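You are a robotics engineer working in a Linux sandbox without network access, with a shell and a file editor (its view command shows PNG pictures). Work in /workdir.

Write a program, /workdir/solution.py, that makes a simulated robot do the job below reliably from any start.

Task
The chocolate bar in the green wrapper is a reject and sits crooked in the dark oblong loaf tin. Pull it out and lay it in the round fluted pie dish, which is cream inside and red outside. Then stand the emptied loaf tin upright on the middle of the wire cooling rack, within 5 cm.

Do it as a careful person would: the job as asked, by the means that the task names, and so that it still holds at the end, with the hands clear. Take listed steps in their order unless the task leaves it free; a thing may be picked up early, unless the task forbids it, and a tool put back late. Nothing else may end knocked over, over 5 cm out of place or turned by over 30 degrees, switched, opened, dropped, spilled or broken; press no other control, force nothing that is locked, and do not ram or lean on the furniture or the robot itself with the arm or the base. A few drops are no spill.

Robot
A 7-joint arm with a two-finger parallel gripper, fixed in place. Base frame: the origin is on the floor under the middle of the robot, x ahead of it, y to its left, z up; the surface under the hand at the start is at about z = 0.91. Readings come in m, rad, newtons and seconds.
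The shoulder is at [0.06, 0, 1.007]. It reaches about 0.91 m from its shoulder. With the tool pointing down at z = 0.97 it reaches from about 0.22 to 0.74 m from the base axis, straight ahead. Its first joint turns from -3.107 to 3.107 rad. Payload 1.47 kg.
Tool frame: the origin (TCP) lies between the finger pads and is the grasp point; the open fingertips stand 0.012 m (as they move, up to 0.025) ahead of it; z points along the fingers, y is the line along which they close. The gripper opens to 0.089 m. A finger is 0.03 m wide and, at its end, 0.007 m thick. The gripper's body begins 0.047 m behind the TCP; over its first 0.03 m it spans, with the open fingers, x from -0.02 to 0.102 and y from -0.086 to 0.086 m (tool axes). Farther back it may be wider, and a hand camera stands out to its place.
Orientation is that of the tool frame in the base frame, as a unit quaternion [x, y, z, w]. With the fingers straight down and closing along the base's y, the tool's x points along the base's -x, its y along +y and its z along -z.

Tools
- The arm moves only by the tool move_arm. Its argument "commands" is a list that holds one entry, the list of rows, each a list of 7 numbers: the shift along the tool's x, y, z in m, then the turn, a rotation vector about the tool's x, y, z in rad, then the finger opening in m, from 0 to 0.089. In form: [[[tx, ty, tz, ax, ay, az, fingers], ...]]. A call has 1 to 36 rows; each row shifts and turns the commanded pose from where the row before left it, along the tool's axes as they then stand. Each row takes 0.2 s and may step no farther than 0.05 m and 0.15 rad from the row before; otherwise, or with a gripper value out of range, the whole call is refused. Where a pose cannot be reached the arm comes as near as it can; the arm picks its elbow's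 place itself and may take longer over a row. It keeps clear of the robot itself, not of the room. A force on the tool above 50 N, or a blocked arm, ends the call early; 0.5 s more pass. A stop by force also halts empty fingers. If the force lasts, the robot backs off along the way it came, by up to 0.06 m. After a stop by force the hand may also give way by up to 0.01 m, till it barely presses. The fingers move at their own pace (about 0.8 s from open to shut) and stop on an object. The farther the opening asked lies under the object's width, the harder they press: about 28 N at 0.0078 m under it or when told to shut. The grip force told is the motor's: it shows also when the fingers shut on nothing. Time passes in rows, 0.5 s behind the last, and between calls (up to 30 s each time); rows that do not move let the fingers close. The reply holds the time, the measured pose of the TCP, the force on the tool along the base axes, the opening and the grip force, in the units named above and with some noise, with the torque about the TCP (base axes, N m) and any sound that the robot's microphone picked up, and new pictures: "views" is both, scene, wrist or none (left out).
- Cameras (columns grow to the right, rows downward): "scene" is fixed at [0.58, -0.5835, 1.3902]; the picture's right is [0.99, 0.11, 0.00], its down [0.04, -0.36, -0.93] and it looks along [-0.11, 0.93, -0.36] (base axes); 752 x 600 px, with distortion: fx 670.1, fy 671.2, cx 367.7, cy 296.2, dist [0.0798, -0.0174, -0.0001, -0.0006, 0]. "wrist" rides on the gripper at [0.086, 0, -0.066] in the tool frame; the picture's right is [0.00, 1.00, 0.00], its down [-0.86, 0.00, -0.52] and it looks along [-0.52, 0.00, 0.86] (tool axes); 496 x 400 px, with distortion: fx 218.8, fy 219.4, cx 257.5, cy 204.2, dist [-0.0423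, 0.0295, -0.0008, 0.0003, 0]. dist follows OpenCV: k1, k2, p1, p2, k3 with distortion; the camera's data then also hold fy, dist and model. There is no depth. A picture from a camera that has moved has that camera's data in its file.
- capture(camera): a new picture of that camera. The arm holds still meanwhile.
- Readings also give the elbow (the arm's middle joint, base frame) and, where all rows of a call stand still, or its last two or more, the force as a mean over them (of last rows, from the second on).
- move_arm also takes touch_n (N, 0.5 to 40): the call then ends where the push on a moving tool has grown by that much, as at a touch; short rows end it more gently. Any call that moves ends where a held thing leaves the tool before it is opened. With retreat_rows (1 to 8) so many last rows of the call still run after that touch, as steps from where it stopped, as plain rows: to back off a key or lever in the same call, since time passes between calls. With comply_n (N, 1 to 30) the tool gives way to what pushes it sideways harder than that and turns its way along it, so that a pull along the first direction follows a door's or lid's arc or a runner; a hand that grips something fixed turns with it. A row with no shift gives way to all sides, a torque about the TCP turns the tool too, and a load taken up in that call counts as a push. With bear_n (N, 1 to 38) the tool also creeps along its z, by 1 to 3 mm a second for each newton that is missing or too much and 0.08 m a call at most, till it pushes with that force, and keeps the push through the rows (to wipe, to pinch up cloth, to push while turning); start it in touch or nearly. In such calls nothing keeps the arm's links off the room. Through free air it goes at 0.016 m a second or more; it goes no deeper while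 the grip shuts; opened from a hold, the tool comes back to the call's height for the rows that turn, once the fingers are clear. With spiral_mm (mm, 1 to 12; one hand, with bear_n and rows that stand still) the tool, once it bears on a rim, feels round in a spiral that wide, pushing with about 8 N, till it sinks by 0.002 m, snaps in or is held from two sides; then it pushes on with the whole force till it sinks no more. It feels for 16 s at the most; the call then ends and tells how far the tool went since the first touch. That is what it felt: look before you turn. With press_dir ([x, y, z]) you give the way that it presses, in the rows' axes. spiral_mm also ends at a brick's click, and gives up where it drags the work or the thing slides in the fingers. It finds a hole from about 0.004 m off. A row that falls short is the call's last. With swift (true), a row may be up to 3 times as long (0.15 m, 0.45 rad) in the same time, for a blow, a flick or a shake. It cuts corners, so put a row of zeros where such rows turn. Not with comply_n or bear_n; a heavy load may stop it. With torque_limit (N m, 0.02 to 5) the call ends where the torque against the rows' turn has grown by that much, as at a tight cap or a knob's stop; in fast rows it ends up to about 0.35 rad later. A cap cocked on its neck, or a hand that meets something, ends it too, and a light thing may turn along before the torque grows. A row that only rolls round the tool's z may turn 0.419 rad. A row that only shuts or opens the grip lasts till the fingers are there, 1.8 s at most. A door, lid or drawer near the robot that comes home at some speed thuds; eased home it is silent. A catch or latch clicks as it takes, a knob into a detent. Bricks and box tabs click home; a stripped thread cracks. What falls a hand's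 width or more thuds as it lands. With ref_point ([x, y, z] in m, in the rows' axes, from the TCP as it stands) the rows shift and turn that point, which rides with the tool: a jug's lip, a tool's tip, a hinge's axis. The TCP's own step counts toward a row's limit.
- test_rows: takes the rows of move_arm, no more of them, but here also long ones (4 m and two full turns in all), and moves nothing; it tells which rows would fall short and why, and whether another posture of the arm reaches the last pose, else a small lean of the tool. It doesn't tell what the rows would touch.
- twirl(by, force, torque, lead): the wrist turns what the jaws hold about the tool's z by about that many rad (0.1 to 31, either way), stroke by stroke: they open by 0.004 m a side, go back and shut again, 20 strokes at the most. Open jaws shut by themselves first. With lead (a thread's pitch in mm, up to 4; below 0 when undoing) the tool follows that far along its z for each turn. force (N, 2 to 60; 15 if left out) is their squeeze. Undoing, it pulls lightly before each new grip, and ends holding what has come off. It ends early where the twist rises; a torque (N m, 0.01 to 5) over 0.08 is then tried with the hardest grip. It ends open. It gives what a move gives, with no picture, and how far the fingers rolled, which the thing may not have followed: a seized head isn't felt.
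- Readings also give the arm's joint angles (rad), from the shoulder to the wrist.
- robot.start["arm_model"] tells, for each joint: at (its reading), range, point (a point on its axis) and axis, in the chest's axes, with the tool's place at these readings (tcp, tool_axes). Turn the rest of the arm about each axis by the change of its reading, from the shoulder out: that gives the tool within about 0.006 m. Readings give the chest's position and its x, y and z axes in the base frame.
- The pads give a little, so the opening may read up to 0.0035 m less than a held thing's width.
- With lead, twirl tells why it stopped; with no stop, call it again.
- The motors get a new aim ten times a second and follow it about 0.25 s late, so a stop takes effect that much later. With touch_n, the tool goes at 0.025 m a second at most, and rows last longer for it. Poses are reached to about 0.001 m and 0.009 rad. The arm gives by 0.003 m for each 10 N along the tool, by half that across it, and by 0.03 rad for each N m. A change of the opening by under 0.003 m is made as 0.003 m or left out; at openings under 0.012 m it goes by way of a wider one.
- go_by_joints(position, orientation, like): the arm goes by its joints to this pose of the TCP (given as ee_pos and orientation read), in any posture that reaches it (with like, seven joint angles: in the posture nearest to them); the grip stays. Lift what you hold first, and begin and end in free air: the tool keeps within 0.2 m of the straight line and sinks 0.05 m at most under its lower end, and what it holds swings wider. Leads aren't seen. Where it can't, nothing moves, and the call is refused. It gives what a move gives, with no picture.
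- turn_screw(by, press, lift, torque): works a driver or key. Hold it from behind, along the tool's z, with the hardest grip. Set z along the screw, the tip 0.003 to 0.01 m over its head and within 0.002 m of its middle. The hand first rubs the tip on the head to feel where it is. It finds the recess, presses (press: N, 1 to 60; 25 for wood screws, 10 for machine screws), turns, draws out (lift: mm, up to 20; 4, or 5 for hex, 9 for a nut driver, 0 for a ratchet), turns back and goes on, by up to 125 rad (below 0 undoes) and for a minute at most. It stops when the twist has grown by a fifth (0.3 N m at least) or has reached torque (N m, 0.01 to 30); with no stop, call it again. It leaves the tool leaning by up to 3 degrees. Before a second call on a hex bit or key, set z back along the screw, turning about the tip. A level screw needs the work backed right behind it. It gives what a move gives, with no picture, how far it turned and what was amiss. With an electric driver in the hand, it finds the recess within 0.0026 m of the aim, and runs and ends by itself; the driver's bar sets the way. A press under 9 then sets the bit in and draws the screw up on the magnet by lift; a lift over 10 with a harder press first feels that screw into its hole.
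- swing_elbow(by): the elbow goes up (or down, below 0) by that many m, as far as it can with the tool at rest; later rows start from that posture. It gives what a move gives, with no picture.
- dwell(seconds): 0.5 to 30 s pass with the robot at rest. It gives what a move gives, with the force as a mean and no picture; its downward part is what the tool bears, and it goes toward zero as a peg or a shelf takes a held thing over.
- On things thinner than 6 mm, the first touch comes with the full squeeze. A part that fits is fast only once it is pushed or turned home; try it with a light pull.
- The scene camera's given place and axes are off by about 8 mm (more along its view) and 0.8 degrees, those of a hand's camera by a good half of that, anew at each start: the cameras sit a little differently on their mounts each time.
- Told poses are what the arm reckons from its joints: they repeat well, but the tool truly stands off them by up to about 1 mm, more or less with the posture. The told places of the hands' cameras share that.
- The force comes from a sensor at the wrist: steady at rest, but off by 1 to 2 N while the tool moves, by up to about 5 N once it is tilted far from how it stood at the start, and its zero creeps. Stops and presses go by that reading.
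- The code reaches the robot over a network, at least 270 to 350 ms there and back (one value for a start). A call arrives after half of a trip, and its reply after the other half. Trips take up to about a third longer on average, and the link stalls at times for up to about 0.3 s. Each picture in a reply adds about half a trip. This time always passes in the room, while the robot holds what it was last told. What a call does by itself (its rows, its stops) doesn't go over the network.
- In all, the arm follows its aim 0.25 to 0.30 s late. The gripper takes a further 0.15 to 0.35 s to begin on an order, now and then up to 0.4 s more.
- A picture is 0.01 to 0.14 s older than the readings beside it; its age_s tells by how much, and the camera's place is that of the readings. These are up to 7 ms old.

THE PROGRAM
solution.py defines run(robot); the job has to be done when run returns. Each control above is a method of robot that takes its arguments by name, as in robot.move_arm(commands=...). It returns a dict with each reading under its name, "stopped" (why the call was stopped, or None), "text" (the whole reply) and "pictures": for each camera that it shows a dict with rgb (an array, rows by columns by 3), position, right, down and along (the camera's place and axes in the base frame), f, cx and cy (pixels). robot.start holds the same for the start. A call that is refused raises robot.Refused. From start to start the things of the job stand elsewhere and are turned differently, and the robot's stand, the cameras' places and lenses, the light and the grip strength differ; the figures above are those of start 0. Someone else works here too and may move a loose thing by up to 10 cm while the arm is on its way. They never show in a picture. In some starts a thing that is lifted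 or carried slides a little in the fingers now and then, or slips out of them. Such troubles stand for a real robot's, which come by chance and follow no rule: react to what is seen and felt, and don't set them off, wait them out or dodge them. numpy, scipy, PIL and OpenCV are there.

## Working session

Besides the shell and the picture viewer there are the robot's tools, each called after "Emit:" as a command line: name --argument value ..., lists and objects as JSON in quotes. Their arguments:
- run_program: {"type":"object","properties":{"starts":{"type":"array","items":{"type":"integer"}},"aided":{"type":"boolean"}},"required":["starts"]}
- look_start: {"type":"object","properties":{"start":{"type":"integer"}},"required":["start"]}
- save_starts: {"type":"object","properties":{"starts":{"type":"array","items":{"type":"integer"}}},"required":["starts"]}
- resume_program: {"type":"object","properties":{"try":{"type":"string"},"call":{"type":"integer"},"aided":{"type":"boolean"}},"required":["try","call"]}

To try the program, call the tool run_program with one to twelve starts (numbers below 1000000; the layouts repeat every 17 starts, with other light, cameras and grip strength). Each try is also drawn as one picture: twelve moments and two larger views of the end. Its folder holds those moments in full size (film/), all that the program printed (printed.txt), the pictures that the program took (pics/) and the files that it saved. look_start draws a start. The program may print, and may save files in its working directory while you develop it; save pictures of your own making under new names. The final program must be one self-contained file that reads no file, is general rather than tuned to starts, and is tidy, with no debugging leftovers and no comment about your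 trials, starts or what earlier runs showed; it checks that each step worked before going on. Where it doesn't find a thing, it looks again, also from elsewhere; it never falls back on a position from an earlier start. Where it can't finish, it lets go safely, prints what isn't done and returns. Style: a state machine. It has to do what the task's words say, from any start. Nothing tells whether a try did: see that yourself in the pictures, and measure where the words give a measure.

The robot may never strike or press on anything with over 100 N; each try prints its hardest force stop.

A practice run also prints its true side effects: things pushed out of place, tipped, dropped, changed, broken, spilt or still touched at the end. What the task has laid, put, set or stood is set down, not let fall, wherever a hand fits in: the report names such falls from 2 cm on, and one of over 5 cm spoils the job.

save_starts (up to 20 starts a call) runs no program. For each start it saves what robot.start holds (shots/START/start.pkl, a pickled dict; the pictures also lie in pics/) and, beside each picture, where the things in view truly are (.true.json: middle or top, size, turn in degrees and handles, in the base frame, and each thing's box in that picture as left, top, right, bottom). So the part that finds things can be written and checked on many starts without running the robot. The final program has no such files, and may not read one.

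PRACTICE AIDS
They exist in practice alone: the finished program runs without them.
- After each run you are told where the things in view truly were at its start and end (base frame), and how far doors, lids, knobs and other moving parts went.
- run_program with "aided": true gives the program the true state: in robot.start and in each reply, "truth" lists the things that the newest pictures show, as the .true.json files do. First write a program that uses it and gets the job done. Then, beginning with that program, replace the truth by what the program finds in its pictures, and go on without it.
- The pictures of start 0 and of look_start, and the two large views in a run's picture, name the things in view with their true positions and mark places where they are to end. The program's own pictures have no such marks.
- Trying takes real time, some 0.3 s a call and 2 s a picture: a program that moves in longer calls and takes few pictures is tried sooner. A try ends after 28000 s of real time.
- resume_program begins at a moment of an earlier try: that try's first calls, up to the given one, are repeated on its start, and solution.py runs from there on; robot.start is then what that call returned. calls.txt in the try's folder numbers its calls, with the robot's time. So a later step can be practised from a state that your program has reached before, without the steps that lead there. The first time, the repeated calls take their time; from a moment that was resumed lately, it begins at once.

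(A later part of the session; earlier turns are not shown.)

View /workdir/runs/008_start144/film.png

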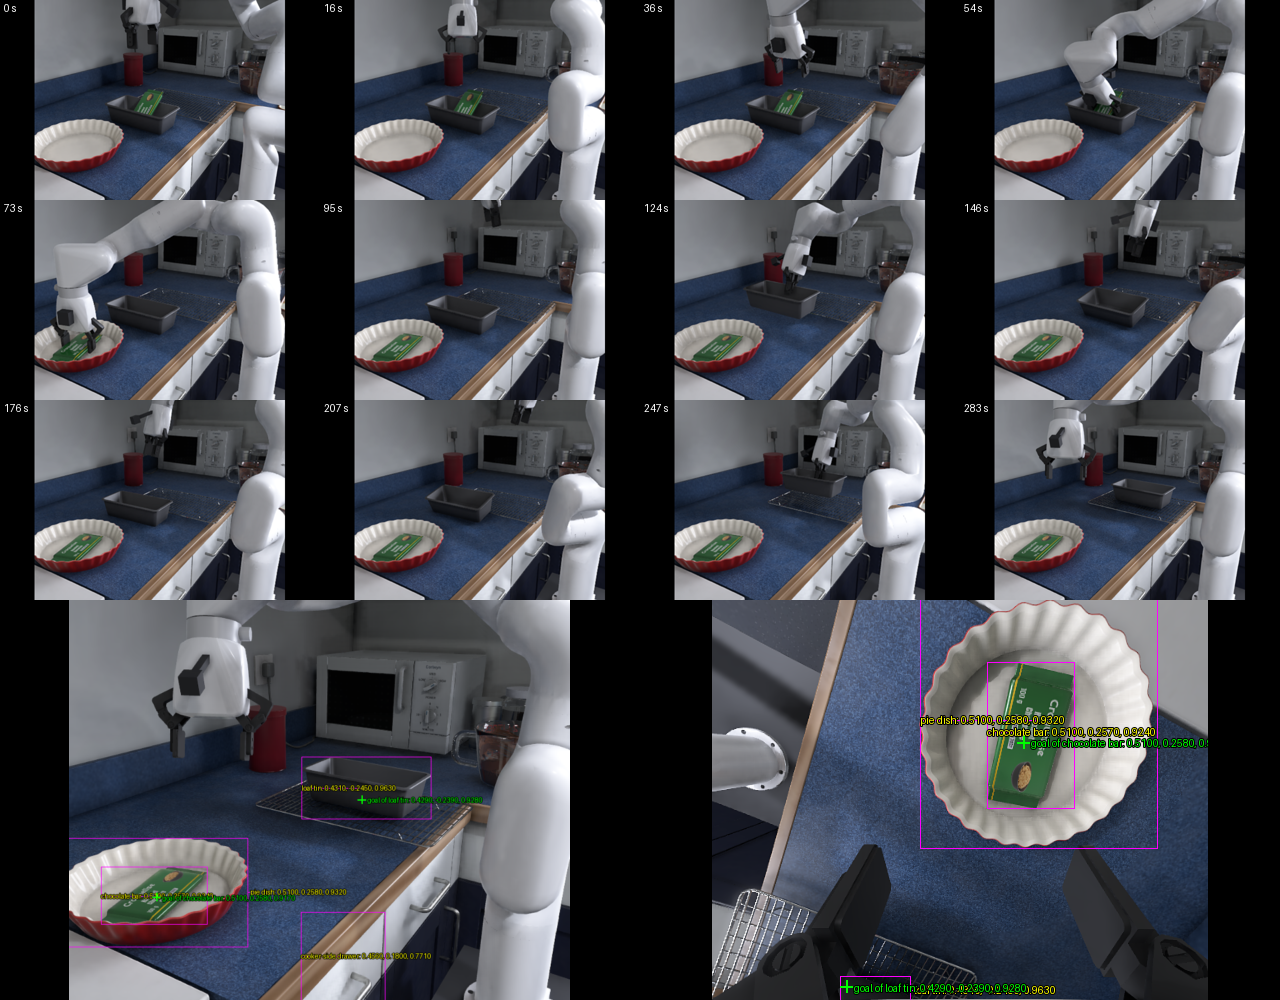

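```bash
cd /workdir && wc -l src/*.py && cat src/70_job.py && cat dev/build.sh dev/shim.py
```

```text
  118 src/10_geometry.py
   39 src/20_things.py
  199 src/30_arm.py
  357 src/40_sight.py
  113 src/50_plans.py
  121 src/60_eyes.py
  294 src/70_job.py
 1241 total


# ---------------------------------------------------------------------------------------------
# The job
# ---------------------------------------------------------------------------------------------

MAX_VISITS = 8              # to any one state
TIN_PINCH = 0.010           # the opening that the flange leaves
TIN_LIFT = 0.07
TIN_TOLERANCE = 0.025       # from the rack's middle


class State(enum.Enum):
    SURVEY = enum.auto()
    CALIBRATE = enum.auto()
    INSPECT_BAR = enum.auto()
    TAKE_BAR = enum.auto()
    CARRY_BAR = enum.auto()
    LAY_BAR = enum.auto()
    INSPECT_TIN = enum.auto()
    TAKE_TIN = enum.auto()
    CARRY_TIN = enum.auto()
    SET_TIN = enum.auto()
    GIVE_UP = enum.auto()
    DONE = enum.auto()


class Job:
    """The state machine: each state is the method of its name and returns the next state."""

    def __init__(self, robot):
        self.robot = robot
        self.arm = Arm(robot)
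        self.eyes = Eyes(self.arm)
        self.visits = Counter()
        self.grip = None            # the tool's pose in the frame of what it holds
        self.held_width = None
        self.empty_wrench = None
        self.bar_done = self.tin_done = False

    def run(self):
        state = State.SURVEY
        while state is not State.DONE:
            self.visits[state] += 1
            if self.visits[state] > MAX_VISITS:
                state = State.GIVE_UP
            try:
                state = getattr(self, state.name.lower())()
            except self.robot.Refused as refusal:
                print(f"The robot refused a call: {refusal}")
                state = State.DONE if state is State.GIVE_UP else State.GIVE_UP
        if not self.bar_done:
            print("Not done: the chocolate bar isn't known to lie in the pie dish.")
        if not self.tin_done:
            print("Not done: the loaf tin isn't known to stand on the middle of the rack.")
        if self.bar_done and self.tin_done:
            print("Done: the bar lies in the dish and the tin stands on the middle of the rack.")

    # Helpers

    @staticmethod
    def setback(what, state):
        print(what)
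        return state

    def holds(self):
        return self.grip is not None and abs(self.arm.width - self.held_width) < 0.005

    def held_pose(self):
        return self.arm.tool @ inverse(self.grip)

    def close_on(self, pose, width):
        """Shut the fingers on the thing at this pose; True if they stop at its width."""
        self.arm.set_opening(SHUT)
        self.grip, self.held_width = inverse(pose) @ self.arm.tool, width
        return self.holds()

    def withdraw(self, opening):
        """Open the fingers this far, back out along them and open them wide."""
        self.arm.set_opening(opening)
        self.grip = None
        self.arm.go(self.arm.tool @ shift(z=-0.09), speed=0.1)
        self.arm.set_opening(OPEN)

    def lower(self, force):
        """Let what is held straight down until something bears it."""
        drop = place(self.held_pose())[2] - COUNTER_Z + 0.01
        self.arm.go(shift(z=-drop) @ self.arm.tool, speed=0.015, touch=force)

    def lost_bar(self):
        self.eyes.bar = self.held_pose()
        self.withdraw(OPEN)
        return self.setback("The bar slipped out of the fingers; looking for it.", State.INSPECT_BAR)

    def lost_tin(self):
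        self.eyes[TIN] = standing(*place(self.held_pose())[:2], COUNTER_Z, 0.0)
        self.withdraw(TIN_OPENING)
        return self.setback("The tin slipped out of the fingers; looking for it.", State.INSPECT_TIN)

    # States

    def survey(self):
        """Get a rough idea of where everything is."""
        self.arm.set_opening(OPEN)
        views = self.eyes.survey(SURVEYS[0])
        for kind in (TIN, DISH, RACK):
            self.eyes[kind] = search(kind, views)[1]
        self.eyes.bar = next((spot for spot in map(spot_bar, views) if spot is not None), None)
        return State.CALIBRATE

    def calibrate(self):
        if not self.eyes.find(TIN):
            return self.setback("The loaf tin wasn't found.", State.GIVE_UP)
        rolls = (1 if self.arm.roll > 0 else -1) * np.array([1.8, 0.3, -1.2])
        if not self.eyes.calibrate(rolls):
            return self.setback("The views of the tin disagree; taking them again.", State.CALIBRATE)
        return State.INSPECT_BAR

    def inspect_bar(self):
        """See whether the bar lies in the dish, and otherwise where it is to be taken from."""
        eyes = self.eyes
        self.bar_done = False
        if not eyes.find(DISH):
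            return self.setback("The pie dish wasn't found.", State.GIVE_UP)
        if not eyes.find_bar():
            return self.setback("The chocolate bar wasn't found.", State.GIVE_UP)
        self.bar_done = (apart(eyes.bar, eyes[DISH]) < 0.05 and tilt(eyes.bar) < 0.3
                         and place(eyes.bar)[2] < COUNTER_Z + DISH_HEIGHT)
        if self.bar_done:
            return State.DONE if self.tin_done else State.INSPECT_TIN
        self.tin_done = False
        return State.TAKE_BAR if eyes.find(TIN) else self.setback("The loaf tin wasn't found.", State.GIVE_UP)

    def take_bar(self):
        arm, eyes = self.arm, self.eyes
        choice = bar_grip(eyes.bar, eyes[DISH], np.vstack([carry(eyes[TIN], TIN_SKIN), carry(eyes[DISH], DISH_SKIN)]))
        if choice is None:
            return self.setback("There is no room or reach to grip the bar.", State.INSPECT_BAR)
        grip, opening = choice
        arm.set_opening(opening)
        arm.travel(eyes.bar @ grip @ shift(z=-0.15))
        arm.go(eyes.bar @ grip @ shift(z=-BAR_STANDOFF))
        fit = fit_resting_bar(eyes.bar_views + [eyes.view()], [eyes.bar])
        if fit is None or fit.support < 0.4 or apart(fit.pose, eyes.bar) > 0.008:
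            self.withdraw(opening)
            return self.setback("The bar isn't where it was; looking again.", State.INSPECT_BAR)
        bar = eyes.bar = fit.pose
        arm.go(bar @ grip @ shift(z=-0.05), speed=0.08)
        if not (self.reach_round(bar, grip) and self.close_on(bar, BAR_WIDTH)):
            self.withdraw(opening)
            return self.setback("The fingers didn't get round the bar; looking again.", State.INSPECT_BAR)
        return State.CARRY_BAR

    def reach_round(self, bar, grip):
        """Bring the open fingers down beside the bar; where it lies flat, feel for what it lies on."""
        arm, tool = self.arm, bar @ grip
        if not lies_low(bar):
            return arm.go(tool, touch=4)
        arm.go(tool @ shift(z=-0.015), touch=4)
        if not arm.reply["stopped"]:
            arm.go(tool @ shift(z=0.012), speed=0.008, touch=4)
        short = difference(arm.tool, tool)[2]
        if short > 0.002:
            return False
        if arm.reply["stopped"]:
            arm.go(arm.tool @ shift(z=fingertip(arm.width) - fingertip(BAR_WIDTH) - 0.001), speed=0.02)
        return True

    def carry_bar(self):
        """Lift the bar clear, bring it level over the dish and see that the dish is under it."""
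        arm, eyes = self.arm, self.eyes
        bar, goal = self.held_pose(), bar_in_dish(eyes[DISH], self.grip, arm.roll)[1]
        past_tin = min(apart(eyes[TIN], shift(*point)) for point in np.linspace(place(bar), place(goal), 10)) < 0.25
        level = 0.025 + (place(eyes[TIN])[2] + TIN_HEIGHT if past_tin else COUNTER_Z + DISH_HEIGHT)
        arm.go(shift(z=max(level - carry(bar, BAR_HULL)[:, 2].min(), 0)) @ arm.tool, speed=0.06)
        if not self.holds():
            return self.lost_bar()
        height = max(level - place(goal)[2] + BAR_THICKNESS, 0.12)
        arrived = arm.go(shift(z=height) @ goal @ self.grip, speed=0.12, spin=0.5, grip=self.grip)
        if not self.holds():
            return self.lost_bar()
        view = eyes.view()
        fit = fit_bar([view], [self.held_pose()], IN_HAND)
        if fit is not None and fit.support > 0.5 and tilt(fit.pose) > 0.25 and arrived:
            self.grip = inverse(fit.pose) @ arm.tool
            return self.setback("The bar has turned in the fingers; levelling it.", State.CARRY_BAR)
        view.hide(carry(self.held_pose(), BAR_HULL), 12)
        if fit_dish(eyes[DISH], [view]).support < 0.35 or view.share(view.counter_mask(), carry(eyes[DISH], DISH_RIM)) > 0.03:
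            eyes[DISH] = fit_dish(search(DISH, [view], eyes[DISH])[1], [view]).pose
        if apart(self.held_pose(), eyes[DISH]) > 0.012:
            return self.setback("The dish isn't under the bar; following it.", State.CARRY_BAR)
        return State.LAY_BAR

    def lay_bar(self):
        arm, eyes = self.arm, self.eyes
        goal = bar_in_dish(eyes[DISH], self.grip, arm.roll)[1]
        arm.go(shift(z=0.06) @ goal @ self.grip, speed=0.08, grip=self.grip)
        view = eyes.view()
        if self.holds() and view.share(view.counter_mask(), carry(eyes[DISH], DISH_RIM)) > 0.03:
            return self.setback("The dish has moved; looking again.", State.CARRY_BAR)
        if self.holds():
            self.lower(4)
        if not self.holds():
            return self.lost_bar()
        eyes.bar = self.held_pose()
        if place(eyes.bar)[2] - place(goal)[2] > 0.03:
            return self.setback("The bar met something above the dish's floor; looking again.", State.CARRY_BAR)
        self.withdraw(OPEN)
        return State.INSPECT_BAR

    def inspect_tin(self):
        """See whether the tin stands on the rack's middle; if so, the bar gets a last look."""
        eyes = self.eyes
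        for kind in (RACK, TIN):
            if not eyes.find(kind):
                return self.setback(f"The {kind.name} wasn't found.", State.GIVE_UP)
        self.tin_done = apart(eyes[TIN], eyes[RACK]) < TIN_TOLERANCE
        return State.INSPECT_BAR if self.tin_done else State.TAKE_TIN

    def take_tin(self):
        arm, eyes, tin = self.arm, self.eyes, self.eyes[TIN]
        grip = tin_grip(tin, eyes[RACK], carry(eyes[DISH], DISH_SKIN))
        if grip is None:
            return self.setback("There is no room or reach to grip the tin.", State.INSPECT_TIN)
        arm.set_opening(TIN_OPENING)
        arm.travel(tin @ grip @ shift(z=-0.16))
        for back, touch in [(TIN_STANDOFF, None), (0.0, 5)]:
            arrived, view = arm.go(tin @ grip @ shift(z=-back), touch=touch), eyes.view()
            if not arrived or view.share(view.colour_mask(), carry(tin, TIN_HULL)) > 0.05:
                self.withdraw(TIN_OPENING)
                return self.setback("The tin isn't where it was; looking again.", State.INSPECT_TIN)
        self.empty_wrench = arm.wrench()
        if not self.close_on(tin, TIN_PINCH):
            self.withdraw(TIN_OPENING)
            return self.setback("The fingers didn't shut on the tin's wall; looking again.", State.INSPECT_TIN)
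        return State.CARRY_TIN

    def carry_tin(self):
        """Take the tin over the rack in short stages; if it sags or touches, to the nearer end of the way."""
        arm, eyes = self.arm, self.eyes
        arm.go(shift(z=max(COUNTER_Z + TIN_LIFT - place(self.held_pose())[2], 0.0)) @ arm.tool, speed=0.05)
        goal = shift(z=TIN_LIFT - RACK_HEIGHT) @ tin_on_rack(eyes[RACK], self.grip, arm.roll)[1] @ self.grip
        way = arm.way_to(goal, self.grip)
        stages = int(max(apart(self.held_pose(), eyes[RACK]) / 0.05, abs(roll(goal) - arm.roll) / 0.4)) + 1
        for part in np.linspace(0, 1, stages + 1):
            if part > 0:
                arm.go(way(part), speed=0.1, spin=0.4, grip=self.grip)
            view = eyes.view()
            hangs_well = self.tin_hangs_well(view)
            if not self.holds():
                return self.lost_tin()
            if not hangs_well:
                if 0 < part < 1:
                    arm.go(shift(z=0.04) @ arm.tool, speed=0.05)
                    arm.go(shift(z=0.04) @ way(round(part)), speed=0.08, spin=0.4, grip=self.grip)
                return self.setback("The tin doesn't hang level and free; setting it down.", State.SET_TIN)
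        view.hide(carry(self.held_pose(), TIN_HULL), 10)
        if view.share(wire_evidence(view) < -0.5, carry(eyes[RACK], RACK_RIM)) > 0.2:
            eyes[RACK] = search(RACK, [view], eyes[RACK])[1]
        if apart(eyes[RACK], self.held_pose()) > TIN_TOLERANCE:
            return self.setback("The rack isn't under the tin; following it.", State.CARRY_TIN)
        return State.SET_TIN

    def tin_hangs_well(self, view):
        """The tin fills its place in the picture, and the hand bears its weight where its middle should be."""
        tin, tool = self.held_pose(), self.arm.tool
        force, torque = (self.arm.wrench() - self.empty_wrench) @ tool[:3, :3].T
        weight = -force[2]
        bearing = shift(*place(tool) + np.cross(torque, UP) / max(weight, 1.0))
        sag = view.share(view.colour_mask(), carry(tin, TIN_HULL), carry(slackened(tool, self.grip), TIN_HULL))
        DEBUG('    hang', force, (place(bearing) - place(tin))[:2] @ tin[:2, :2], sag)
        return sag < 0.04 and weight > 2.5 and np.hypot(*force[:2]) < 2.0 and apart(bearing, tin) < 0.035

    def set_tin(self):
        if self.holds():
            self.lower(7)
        if not self.holds():
            return self.lost_tin()
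        self.eyes[TIN] = self.held_pose()
        self.withdraw(TIN_OPENING)
        return State.INSPECT_TIN

    def give_up(self):
        """Set down whatever is held and take the hand clear."""
        if self.holds():
            self.lower(5)
        if self.grip is not None:
            self.withdraw(min(self.held_width + 0.035, OPEN))
        self.arm.rise(FREE_AIR_Z)
        return State.DONE


def run(robot):
    Job(robot).run()
#!/bin/bash
cd /workdir; cat src/*.py $1 > solution.py; python3 -m py_compile solution.py && wc -l solution.py; rm -rf __pycache__


import pickle, time, traceback
np.set_printoptions(precision=4, suppress=True, linewidth=200)
_out = open('out.txt', 'w'); _log = []
def _p(*a): print(*a, file=_out, flush=True)
def _d(p): return '(%.4f %.4f %.4f h%.1f t%.1f)' % (*place(p), np.degrees(heading(p)), np.degrees(tilt(p)))
def _wrap(owner, name, show):
    f = owner[name] if isinstance(owner, dict) else getattr(owner, name)
    def g(*a, **k):
        r = f(*a, **k); show(r, *a, **k); return r
    if isinstance(owner, dict): owner[name] = g
    else: setattr(owner, name, g)
G = globals(); DEBUG = _p
_wrap(G, 'search', lambda r, k, v, *a, **kw: _p('   search', k.name, len(v), '%.2f' % r[0], _d(r[1])))
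for _n in ('fit_tin', 'fit_dish', 'fit_bar'):
    _wrap(G, _n, lambda r, *a, _n=_n, **k: _p('   ', _n, None if r is None else '%.2f %s' % (r.support, _d(r.pose)), k.get('mount', '')))
_wrap(G, 'bar_grip', lambda r, *a: _p('    bar_grip', r and (difference(DOWN, r[0]), r[1])))
_wrap(View, 'share', lambda r, *a: _p('    share %.3f' % r))
def _arm(a): r = a.reply; return 't%s j%s F%s w%s %s' % (r['clock'], np.round(r['joint angles'], 2), r['ft_force'], r['grip_width'], (r['stopped'] or '')[:60])
_wrap(Arm, 'go', lambda r, a, g, **k: _p('  go', bool(r), (difference(a.tool, g) * 1e3).round(0), k.get('touch', ''), _arm(a)))
_wrap(Arm, 'travel', lambda r, a, g: _p('  travel', bool(r), place(g), np.round(posture(g), 2), _arm(a)))
_wrap(Arm, 'set_opening', lambda r, a, o: _p('  open', o, a.width, a.reply['stopped']))
def _pic(r, a, c): _log.append(dict(tag=_state[0], pictures={c: r}, tool=a.tool, width=a.width)); _p('  pic', len(_log) - 1, c)
_state = ['']
_wrap(Arm, 'picture', _pic)
for _s in State:
    if _s is not State.DONE:
        def _mk(f, n):
            def g(self): _state[0] = n; _p('==', n); return f(self)
            return g
        setattr(Job, _s.name.lower(), _mk(getattr(Job, _s.name.lower()), _s.name))
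def run(robot):
    job = Job(robot)
    try: job.run()
    except Exception: _p(traceback.format_exc()); raise
    finally: pickle.dump(dict(log=_log, mount=job.eyes.mount), open('log2.pkl', 'wb'))
```

```bash
cd /workdir && cat src/10_geometry.py src/20_things.py src/30_arm.py
```

```text
"""Move the rejected chocolate bar from the loaf tin to the pie dish, then stand the tin on the rack.

Things are found by fitting their known shapes to the camera pictures. A state machine does the
job; every state checks its result and goes back to looking when the world isn't as expected.
Poses are 4 x 4 matrices in the base frame, lengths in m, angles in rad.
"""
import enum
import itertools
from collections import Counter, namedtuple

import cv2
import numpy as np
from scipy.optimize import least_squares
from scipy.spatial.transform import Rotation

# ---------------------------------------------------------------------------------------------
# Geometry
# ---------------------------------------------------------------------------------------------

UP = np.array([0.0, 0.0, 1.0])


def shift(x=0.0, y=0.0, z=0.0):
    pose = np.eye(4)
    pose[:3, 3] = x, y, z
    return pose


def turn(x=0.0, y=0.0, z=0.0):
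    """The pure rotation with this rotation vector."""
    pose = np.eye(4)
    pose[:3, :3] = cv2.Rodrigues(np.array([x, y, z], float))[0]
    return pose


def standing(x, y, z, yaw):
    return shift(x, y, z) @ turn(z=yaw)


def nudged(pose, step):
    """The pose shifted by step[:3] and turned by step[3:], both in its own axes."""
    return pose @ shift(*step[:3]) @ turn(*step[3:])


def inverse(pose):
    return np.linalg.inv(pose)


def place(pose):
    return pose[:3, 3]


def carry(pose, points):
    return points @ pose[:3, :3].T + place(pose)


def difference(a, b):
    """The step that nudges pose a onto pose b."""
    step = inverse(a) @ b
    return np.r_[place(step), Rotation.from_matrix(step[:3, :3]).as_rotvec()]


def apart(a, b):
    """Horizontal distance between two poses."""
    return float(np.hypot(*(place(a) - place(b))[:2]))


def wrap(angle):
    return (angle + np.pi) % (2 * np.pi) - np.pi


def tilt(pose):
    return float(np.arccos(np.clip(pose[2, 2], -1, 1)))


def lean_and_heading(pose):
    """Split an orientation into a turn about the vertical and a level rotation vector after it."""
    axis = np.cross(UP, pose[:3, 2])
    lean = axis * tilt(pose) / max(np.linalg.norm(axis), 1e-9)
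    level = turn(*-lean) @ pose
    return lean, np.arctan2(level[1, 0], level[0, 0])


def heading(pose):
    return lean_and_heading(pose)[1]


def ring(length, width, radius, z, per_corner=5):
    """Corners of a level rounded rectangle."""
    points = []
    for quarter, (sx, sy) in enumerate([(1, 1), (-1, 1), (-1, -1), (1, -1)]):
        for angle in (quarter + np.linspace(0, 1, per_corner)) * np.pi / 2:
            points.append([sx * (length / 2 - radius) + radius * np.cos(angle),
                           sy * (width / 2 - radius) + radius * np.sin(angle), z])
    return np.array(points)


def circle(radius, z, count=40):
    angles = np.linspace(0, 2 * np.pi, count, endpoint=False)
    return np.c_[radius * np.cos(angles), radius * np.sin(angles), np.full(count, z)]


def resampled(loop, spacing):
    """Evenly spaced points along a closed polygon."""
    loop = np.vstack([loop, loop[:1]])
    run = np.r_[0, np.cumsum(np.linalg.norm(np.diff(loop, axis=0), axis=1))]
    at = np.linspace(0, run[-1], max(int(run[-1] / spacing), 8), endpoint=False)
    return np.stack([np.interp(at, run, column) for column in loop.T], axis=1)


def skin(loops, spacing=0.006):
    return np.vstack([resampled(loop, spacing) for loop in loops])


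def corners(low, high):
    return np.array(list(itertools.product(*zip(low, high))))


# ---------------------------------------------------------------------------------------------
# The things of the job. The bar's origin is its middle, the others' the middle of their foot;
# x runs along the length.
# ---------------------------------------------------------------------------------------------

COUNTER_Z = 0.91

BAR_LENGTH, BAR_WIDTH, BAR_THICKNESS = 0.165, 0.076, 0.013
BAR_BODY_LENGTH = 0.138
BAR_HULL = np.vstack([ring(BAR_BODY_LENGTH, BAR_WIDTH - inset, 0.002, side * z, 2)
                      for inset, z in [(0.0, 0.004), (0.005, BAR_THICKNESS / 2)] for side in (-1, 1)]
                     + [ring(BAR_LENGTH, BAR_WIDTH - 0.003, 0.0005, 0.0, 2)])

TIN_LENGTH, TIN_WIDTH, TIN_HEIGHT = 0.25, 0.13, 0.07
TIN_FLANGE, TIN_TAPER = 0.009, 0.011


def tin_wall(z):
    inset = 2 * (TIN_FLANGE + TIN_TAPER * (1 - z / TIN_HEIGHT))
    return ring(TIN_LENGTH - inset, TIN_WIDTH - inset, 0.008, z)


TIN_RIM = ring(TIN_LENGTH, TIN_WIDTH, 0.017, TIN_HEIGHT - 0.001)
TIN_HULL = np.vstack([TIN_RIM, tin_wall(0.002)])
TIN_SKIN = skin([TIN_RIM] + [tin_wall(z) for z in np.linspace(0, TIN_HEIGHT, 11)])

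DISH_RADIUS, DISH_HEIGHT = 0.127, 0.046
DISH_FLOOR_RADIUS, DISH_FLOOR = 0.105, 0.007
DISH_RIM = circle(DISH_RADIUS, DISH_HEIGHT)
DISH_SKIN = skin([circle(r, DISH_FLOOR) for r in np.arange(0.005, DISH_FLOOR_RADIUS, 0.01)]
                 + [circle(r, z) for r, z in np.linspace([DISH_FLOOR_RADIUS, DISH_FLOOR],
                                                         [DISH_RADIUS, DISH_HEIGHT], 6)])

RACK_LENGTH, RACK_WIDTH, RACK_HEIGHT = 0.40, 0.26, 0.018
WIRE_PITCH = 0.0135
RACK_RIM = ring(RACK_LENGTH, RACK_WIDTH, 0.012, RACK_HEIGHT)
RACK_SKIN = skin([ring(RACK_LENGTH - inset, RACK_WIDTH - inset, 0.002, RACK_HEIGHT)
                  for inset in np.arange(0, RACK_WIDTH, 0.024)], 0.012)

# ---------------------------------------------------------------------------------------------
# The arm and its hand
# ---------------------------------------------------------------------------------------------

DOWN = turn(x=np.pi)
SHOULDER = np.array([0.06, 0.0, 1.007])
UPPER_ARM, FOREARM = 0.298, 0.351
UPPER_CRANK, FOREARM_CRANK = 0.178, 0.222    # between each link's line and its roll axis
WRIST_BACK, WRIST_ASIDE = 0.247, 0.076      # from the TCP to the wrist joint
WRIST_NEAREST, WRIST_FARTHEST = 0.24, 0.638  # from the shoulder
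EASY_ROLL = 2.5                              # beyond this the last joint nears its limit
OPEN, SHUT = 0.089, 0.0
FINGER_WIDTH = 0.03
CAMERA_PLACE = np.array([0.0865, 0.0, -0.067])
MAX_ROWS = 36
FREE_AIR_Z = 1.12                            # from here up the empty hand clears the things of the job


def fingertip(opening):
    """How far the fingertips stand ahead of the TCP; they swing on links."""
    return -0.030 + np.sqrt(0.055 ** 2 - (opening / 2 - 0.009) ** 2)


def finger_boxes(opening):
    tip, face, half = fingertip(opening), opening / 2, FINGER_WIDTH / 2
    boxes = []
    for thickness, front, back in [(0.007, 0.0, 0.015), (0.012, 0.015, 0.036),
                                   (0.020, 0.036, 0.059), (0.042, 0.059, 0.10)]:
        boxes.append(([-half, face, tip - back], [half, face + thickness, tip - front]))
        boxes.append(([-half, -face - thickness, tip - back], [half, -face, tip - front]))
    return boxes


PALM_BOX = ([-0.02, -0.05, -0.07], [0.04, 0.05, -0.047])
BODY_BOXES = [PALM_BOX, ([-0.04, -0.055, -0.16], [0.04, 0.055, -0.06]),
              ([0.04, -0.018, -0.11], [0.102, 0.018, -0.047]),
              ([-0.07, -0.025, -0.14], [-0.04, 0.025, -0.08])]


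def clearance(tool, boxes, obstacles):
    """The least distance from these boxes of the hand to the counter and the obstacle points."""
    points = carry(inverse(tool), obstacles)
    points = points[np.linalg.norm(points, axis=1) < 0.2]
    least = np.inf
    for low, high in boxes:
        least = min(least, carry(tool, corners(low, high))[:, 2].min() - COUNTER_Z)
        if len(points):
            outside = np.maximum(np.maximum(low - points, points - high), 0)
            least = min(least, np.sqrt((outside ** 2).sum(axis=1).min()))
    return least


def azimuth(point):
    return np.arctan2(point[1] - SHOULDER[1], point[0] - SHOULDER[0])


def roll(tool):
    """About the last joint's angle at this pose: 0 with the camera on the side away from the robot."""
    return wrap(azimuth(place(tool) - WRIST_BACK * tool[:3, 2]) - heading(tool @ DOWN))


def wrist_joint(tool):
    along = tool[:3, 2]
    flange = place(tool) - WRIST_BACK * along
    inward = SHOULDER + 0.25 * UP - flange
    inward -= along * (inward @ along)
    return flange + WRIST_ASIDE * inward / max(np.linalg.norm(inward), 1e-9)


def spare_reach(tool):
    """How far the wrist is from the ends of its range at this pose; below 0 it is out of reach."""
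    distance = np.linalg.norm(wrist_joint(tool) - SHOULDER)
    return min(WRIST_FARTHEST - distance, distance - WRIST_NEAREST)


def opposite_angle(side, first, second):
    """The angle that faces `side` in a triangle."""
    return np.arccos(np.clip((first ** 2 + second ** 2 - side ** 2) / (2 * first * second), -1, 1))


def posture(tool):
    """About the joint angles at this pose with the elbow up; the sixth is the wrist's bend."""
    reach = wrist_joint(tool) - SHOULDER
    distance, bearing = np.linalg.norm(reach), np.arctan2(reach[1], reach[0])
    upper_slope = np.arcsin(reach[2] / distance) + opposite_angle(FOREARM, UPPER_ARM, distance)
    elbow = np.pi - opposite_angle(distance, UPPER_ARM, FOREARM) + FOREARM_CRANK
    forearm = (turn(z=bearing) @ turn(y=elbow - upper_slope))[:3, 0]
    bend = np.arccos(np.clip(forearm @ tool[:3, 2], -1, 1))
    return [bearing, np.pi / 2 - UPPER_CRANK - upper_slope, 0.0, elbow + UPPER_CRANK, 0.0, bend, roll(tool)]


def strain(tool, reserve=0.03):
    """A cost for poses near the arm's limits or with a straight wrist, infinite out of reach."""
    spare = spare_reach(tool)
    if spare < 0:
        return np.inf
    return (20 * max(reserve - spare, 0) + 6 * max(abs(roll(tool)) - EASY_ROLL, 0)
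            + 8 * max(0.5 - posture(tool)[5], 0))


class Arm:
    """Moves the tool between poses and keeps the newest readings."""

    def __init__(self, robot):
        self.robot = robot
        self.reply = robot.start
        self.opening = OPEN

    @property
    def tool(self):
        pose = shift(*self.reply["ee_pos"])
        pose[:3, :3] = Rotation.from_quat(self.reply["orientation"]).as_matrix()
        return pose

    @property
    def width(self):
        return self.reply["grip_width"]

    @property
    def roll(self):
        """The tool's roll, counted on the side on which the last joint is wound."""
        joint = self.reply["joint angles"][6]
        return joint + wrap(roll(self.tool) - joint)

    def send(self, steps, **options):
        rows = [[*map(float, step), self.opening] for step in steps]
        self.reply = self.robot.move_arm(commands=[rows], **options)
        return not self.reply["stopped"]

    def set_opening(self, opening):
        self.opening = float(np.clip(opening, SHUT, OPEN))
        self.send(np.zeros((3, 6)))

    def way_to(self, goal, grip):
        """A function from 0..1 to the tool's poses on the way to the goal.

        The frame in which the tool has the pose `grip` goes straight and leans evenly. It turns
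        the way round that keeps the last joint within its range.
        """
        start = self.tool
        first, last = start @ inverse(grip), goal @ inverse(grip)
        (lean0, heading0), (lean1, heading1) = lean_and_heading(first), lean_and_heading(last)
        swing = wrap(azimuth(place(goal)) - azimuth(place(start))) - (roll(goal) - self.roll)
        swing += wrap(heading1 - heading0 - swing)

        def at(part):
            return (shift(*(place(first) + part * (place(last) - place(first))))
                    @ turn(*(lean0 + part * (lean1 - lean0))) @ turn(z=heading0 + part * swing) @ grip)
        return at

    def go(self, goal, speed=0.2, spin=0.65, grip=DOWN, touch=None):
        """Move to the goal; True if the tool got there. With touch, it stops at that force."""
        way = self.way_to(goal, grip)
        probes = [way(part) for part in np.linspace(0, 1, 13)]
        steps = np.array([difference(a, b) for a, b in zip(probes, probes[1:])])
        seconds = 12 * max(np.linalg.norm(steps[:, :3], axis=1).max() / speed,
                           np.linalg.norm(steps[:, 3:], axis=1).max() / spin)
        count = int(seconds / 0.2) + 1
        ramp = [] if touch else [1 / 3, 2 / 3]
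        options = {"touch_n": touch} if touch else {}
        calls = int(np.ceil(count / (MAX_ROWS - 5)))
        pace = np.cumsum([0] + ramp + [1] * int(np.ceil(count / calls)) + ramp[::-1] + [0])
        for call in range(calls):
            poses = [way((call + part) / calls) for part in pace / pace[-1]]
            if not self.send([difference(a, b) for a, b in zip(poses, poses[1:])], **options):
                return False
        return self.is_at(goal)

    def is_at(self, goal):
        miss = difference(self.tool, goal)
        return np.linalg.norm(miss[:3]) < 0.008 and np.linalg.norm(miss[3:]) < 0.05

    def rise(self, height):
        """Go straight up until the TCP is at least this high."""
        gain = height - place(self.tool)[2]
        if gain > 0.002:
            self.go(shift(z=gain) @ self.tool)

    def travel(self, goal):
        """Take the empty hand to the goal through the free air, keeping the elbow up."""
        self.rise(FREE_AIR_Z)
        above = shift(z=max(FREE_AIR_Z - place(goal)[2], 0)) @ goal
        try:
            self.reply = self.robot.go_by_joints(position=place(above).tolist(),
                                                 orientation=Rotation.from_matrix(above[:3, :3]).as_quat().tolist(),
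                                                 like=[float(angle) for angle in posture(above)])
        except self.robot.Refused:
            self.go(above)
        return self.is_at(goal) or self.go(goal)

    def wrench(self):
        """The force and the torque on the resting tool, as two rows in the tool's axes."""
        self.reply = self.robot.dwell(seconds=0.8)
        return np.array([self.reply["ft_force"], self.reply["moment"]]) @ self.tool[:3, :3]

    def picture(self, camera):
        return self.robot.capture(camera=camera)["pictures"][camera]
```

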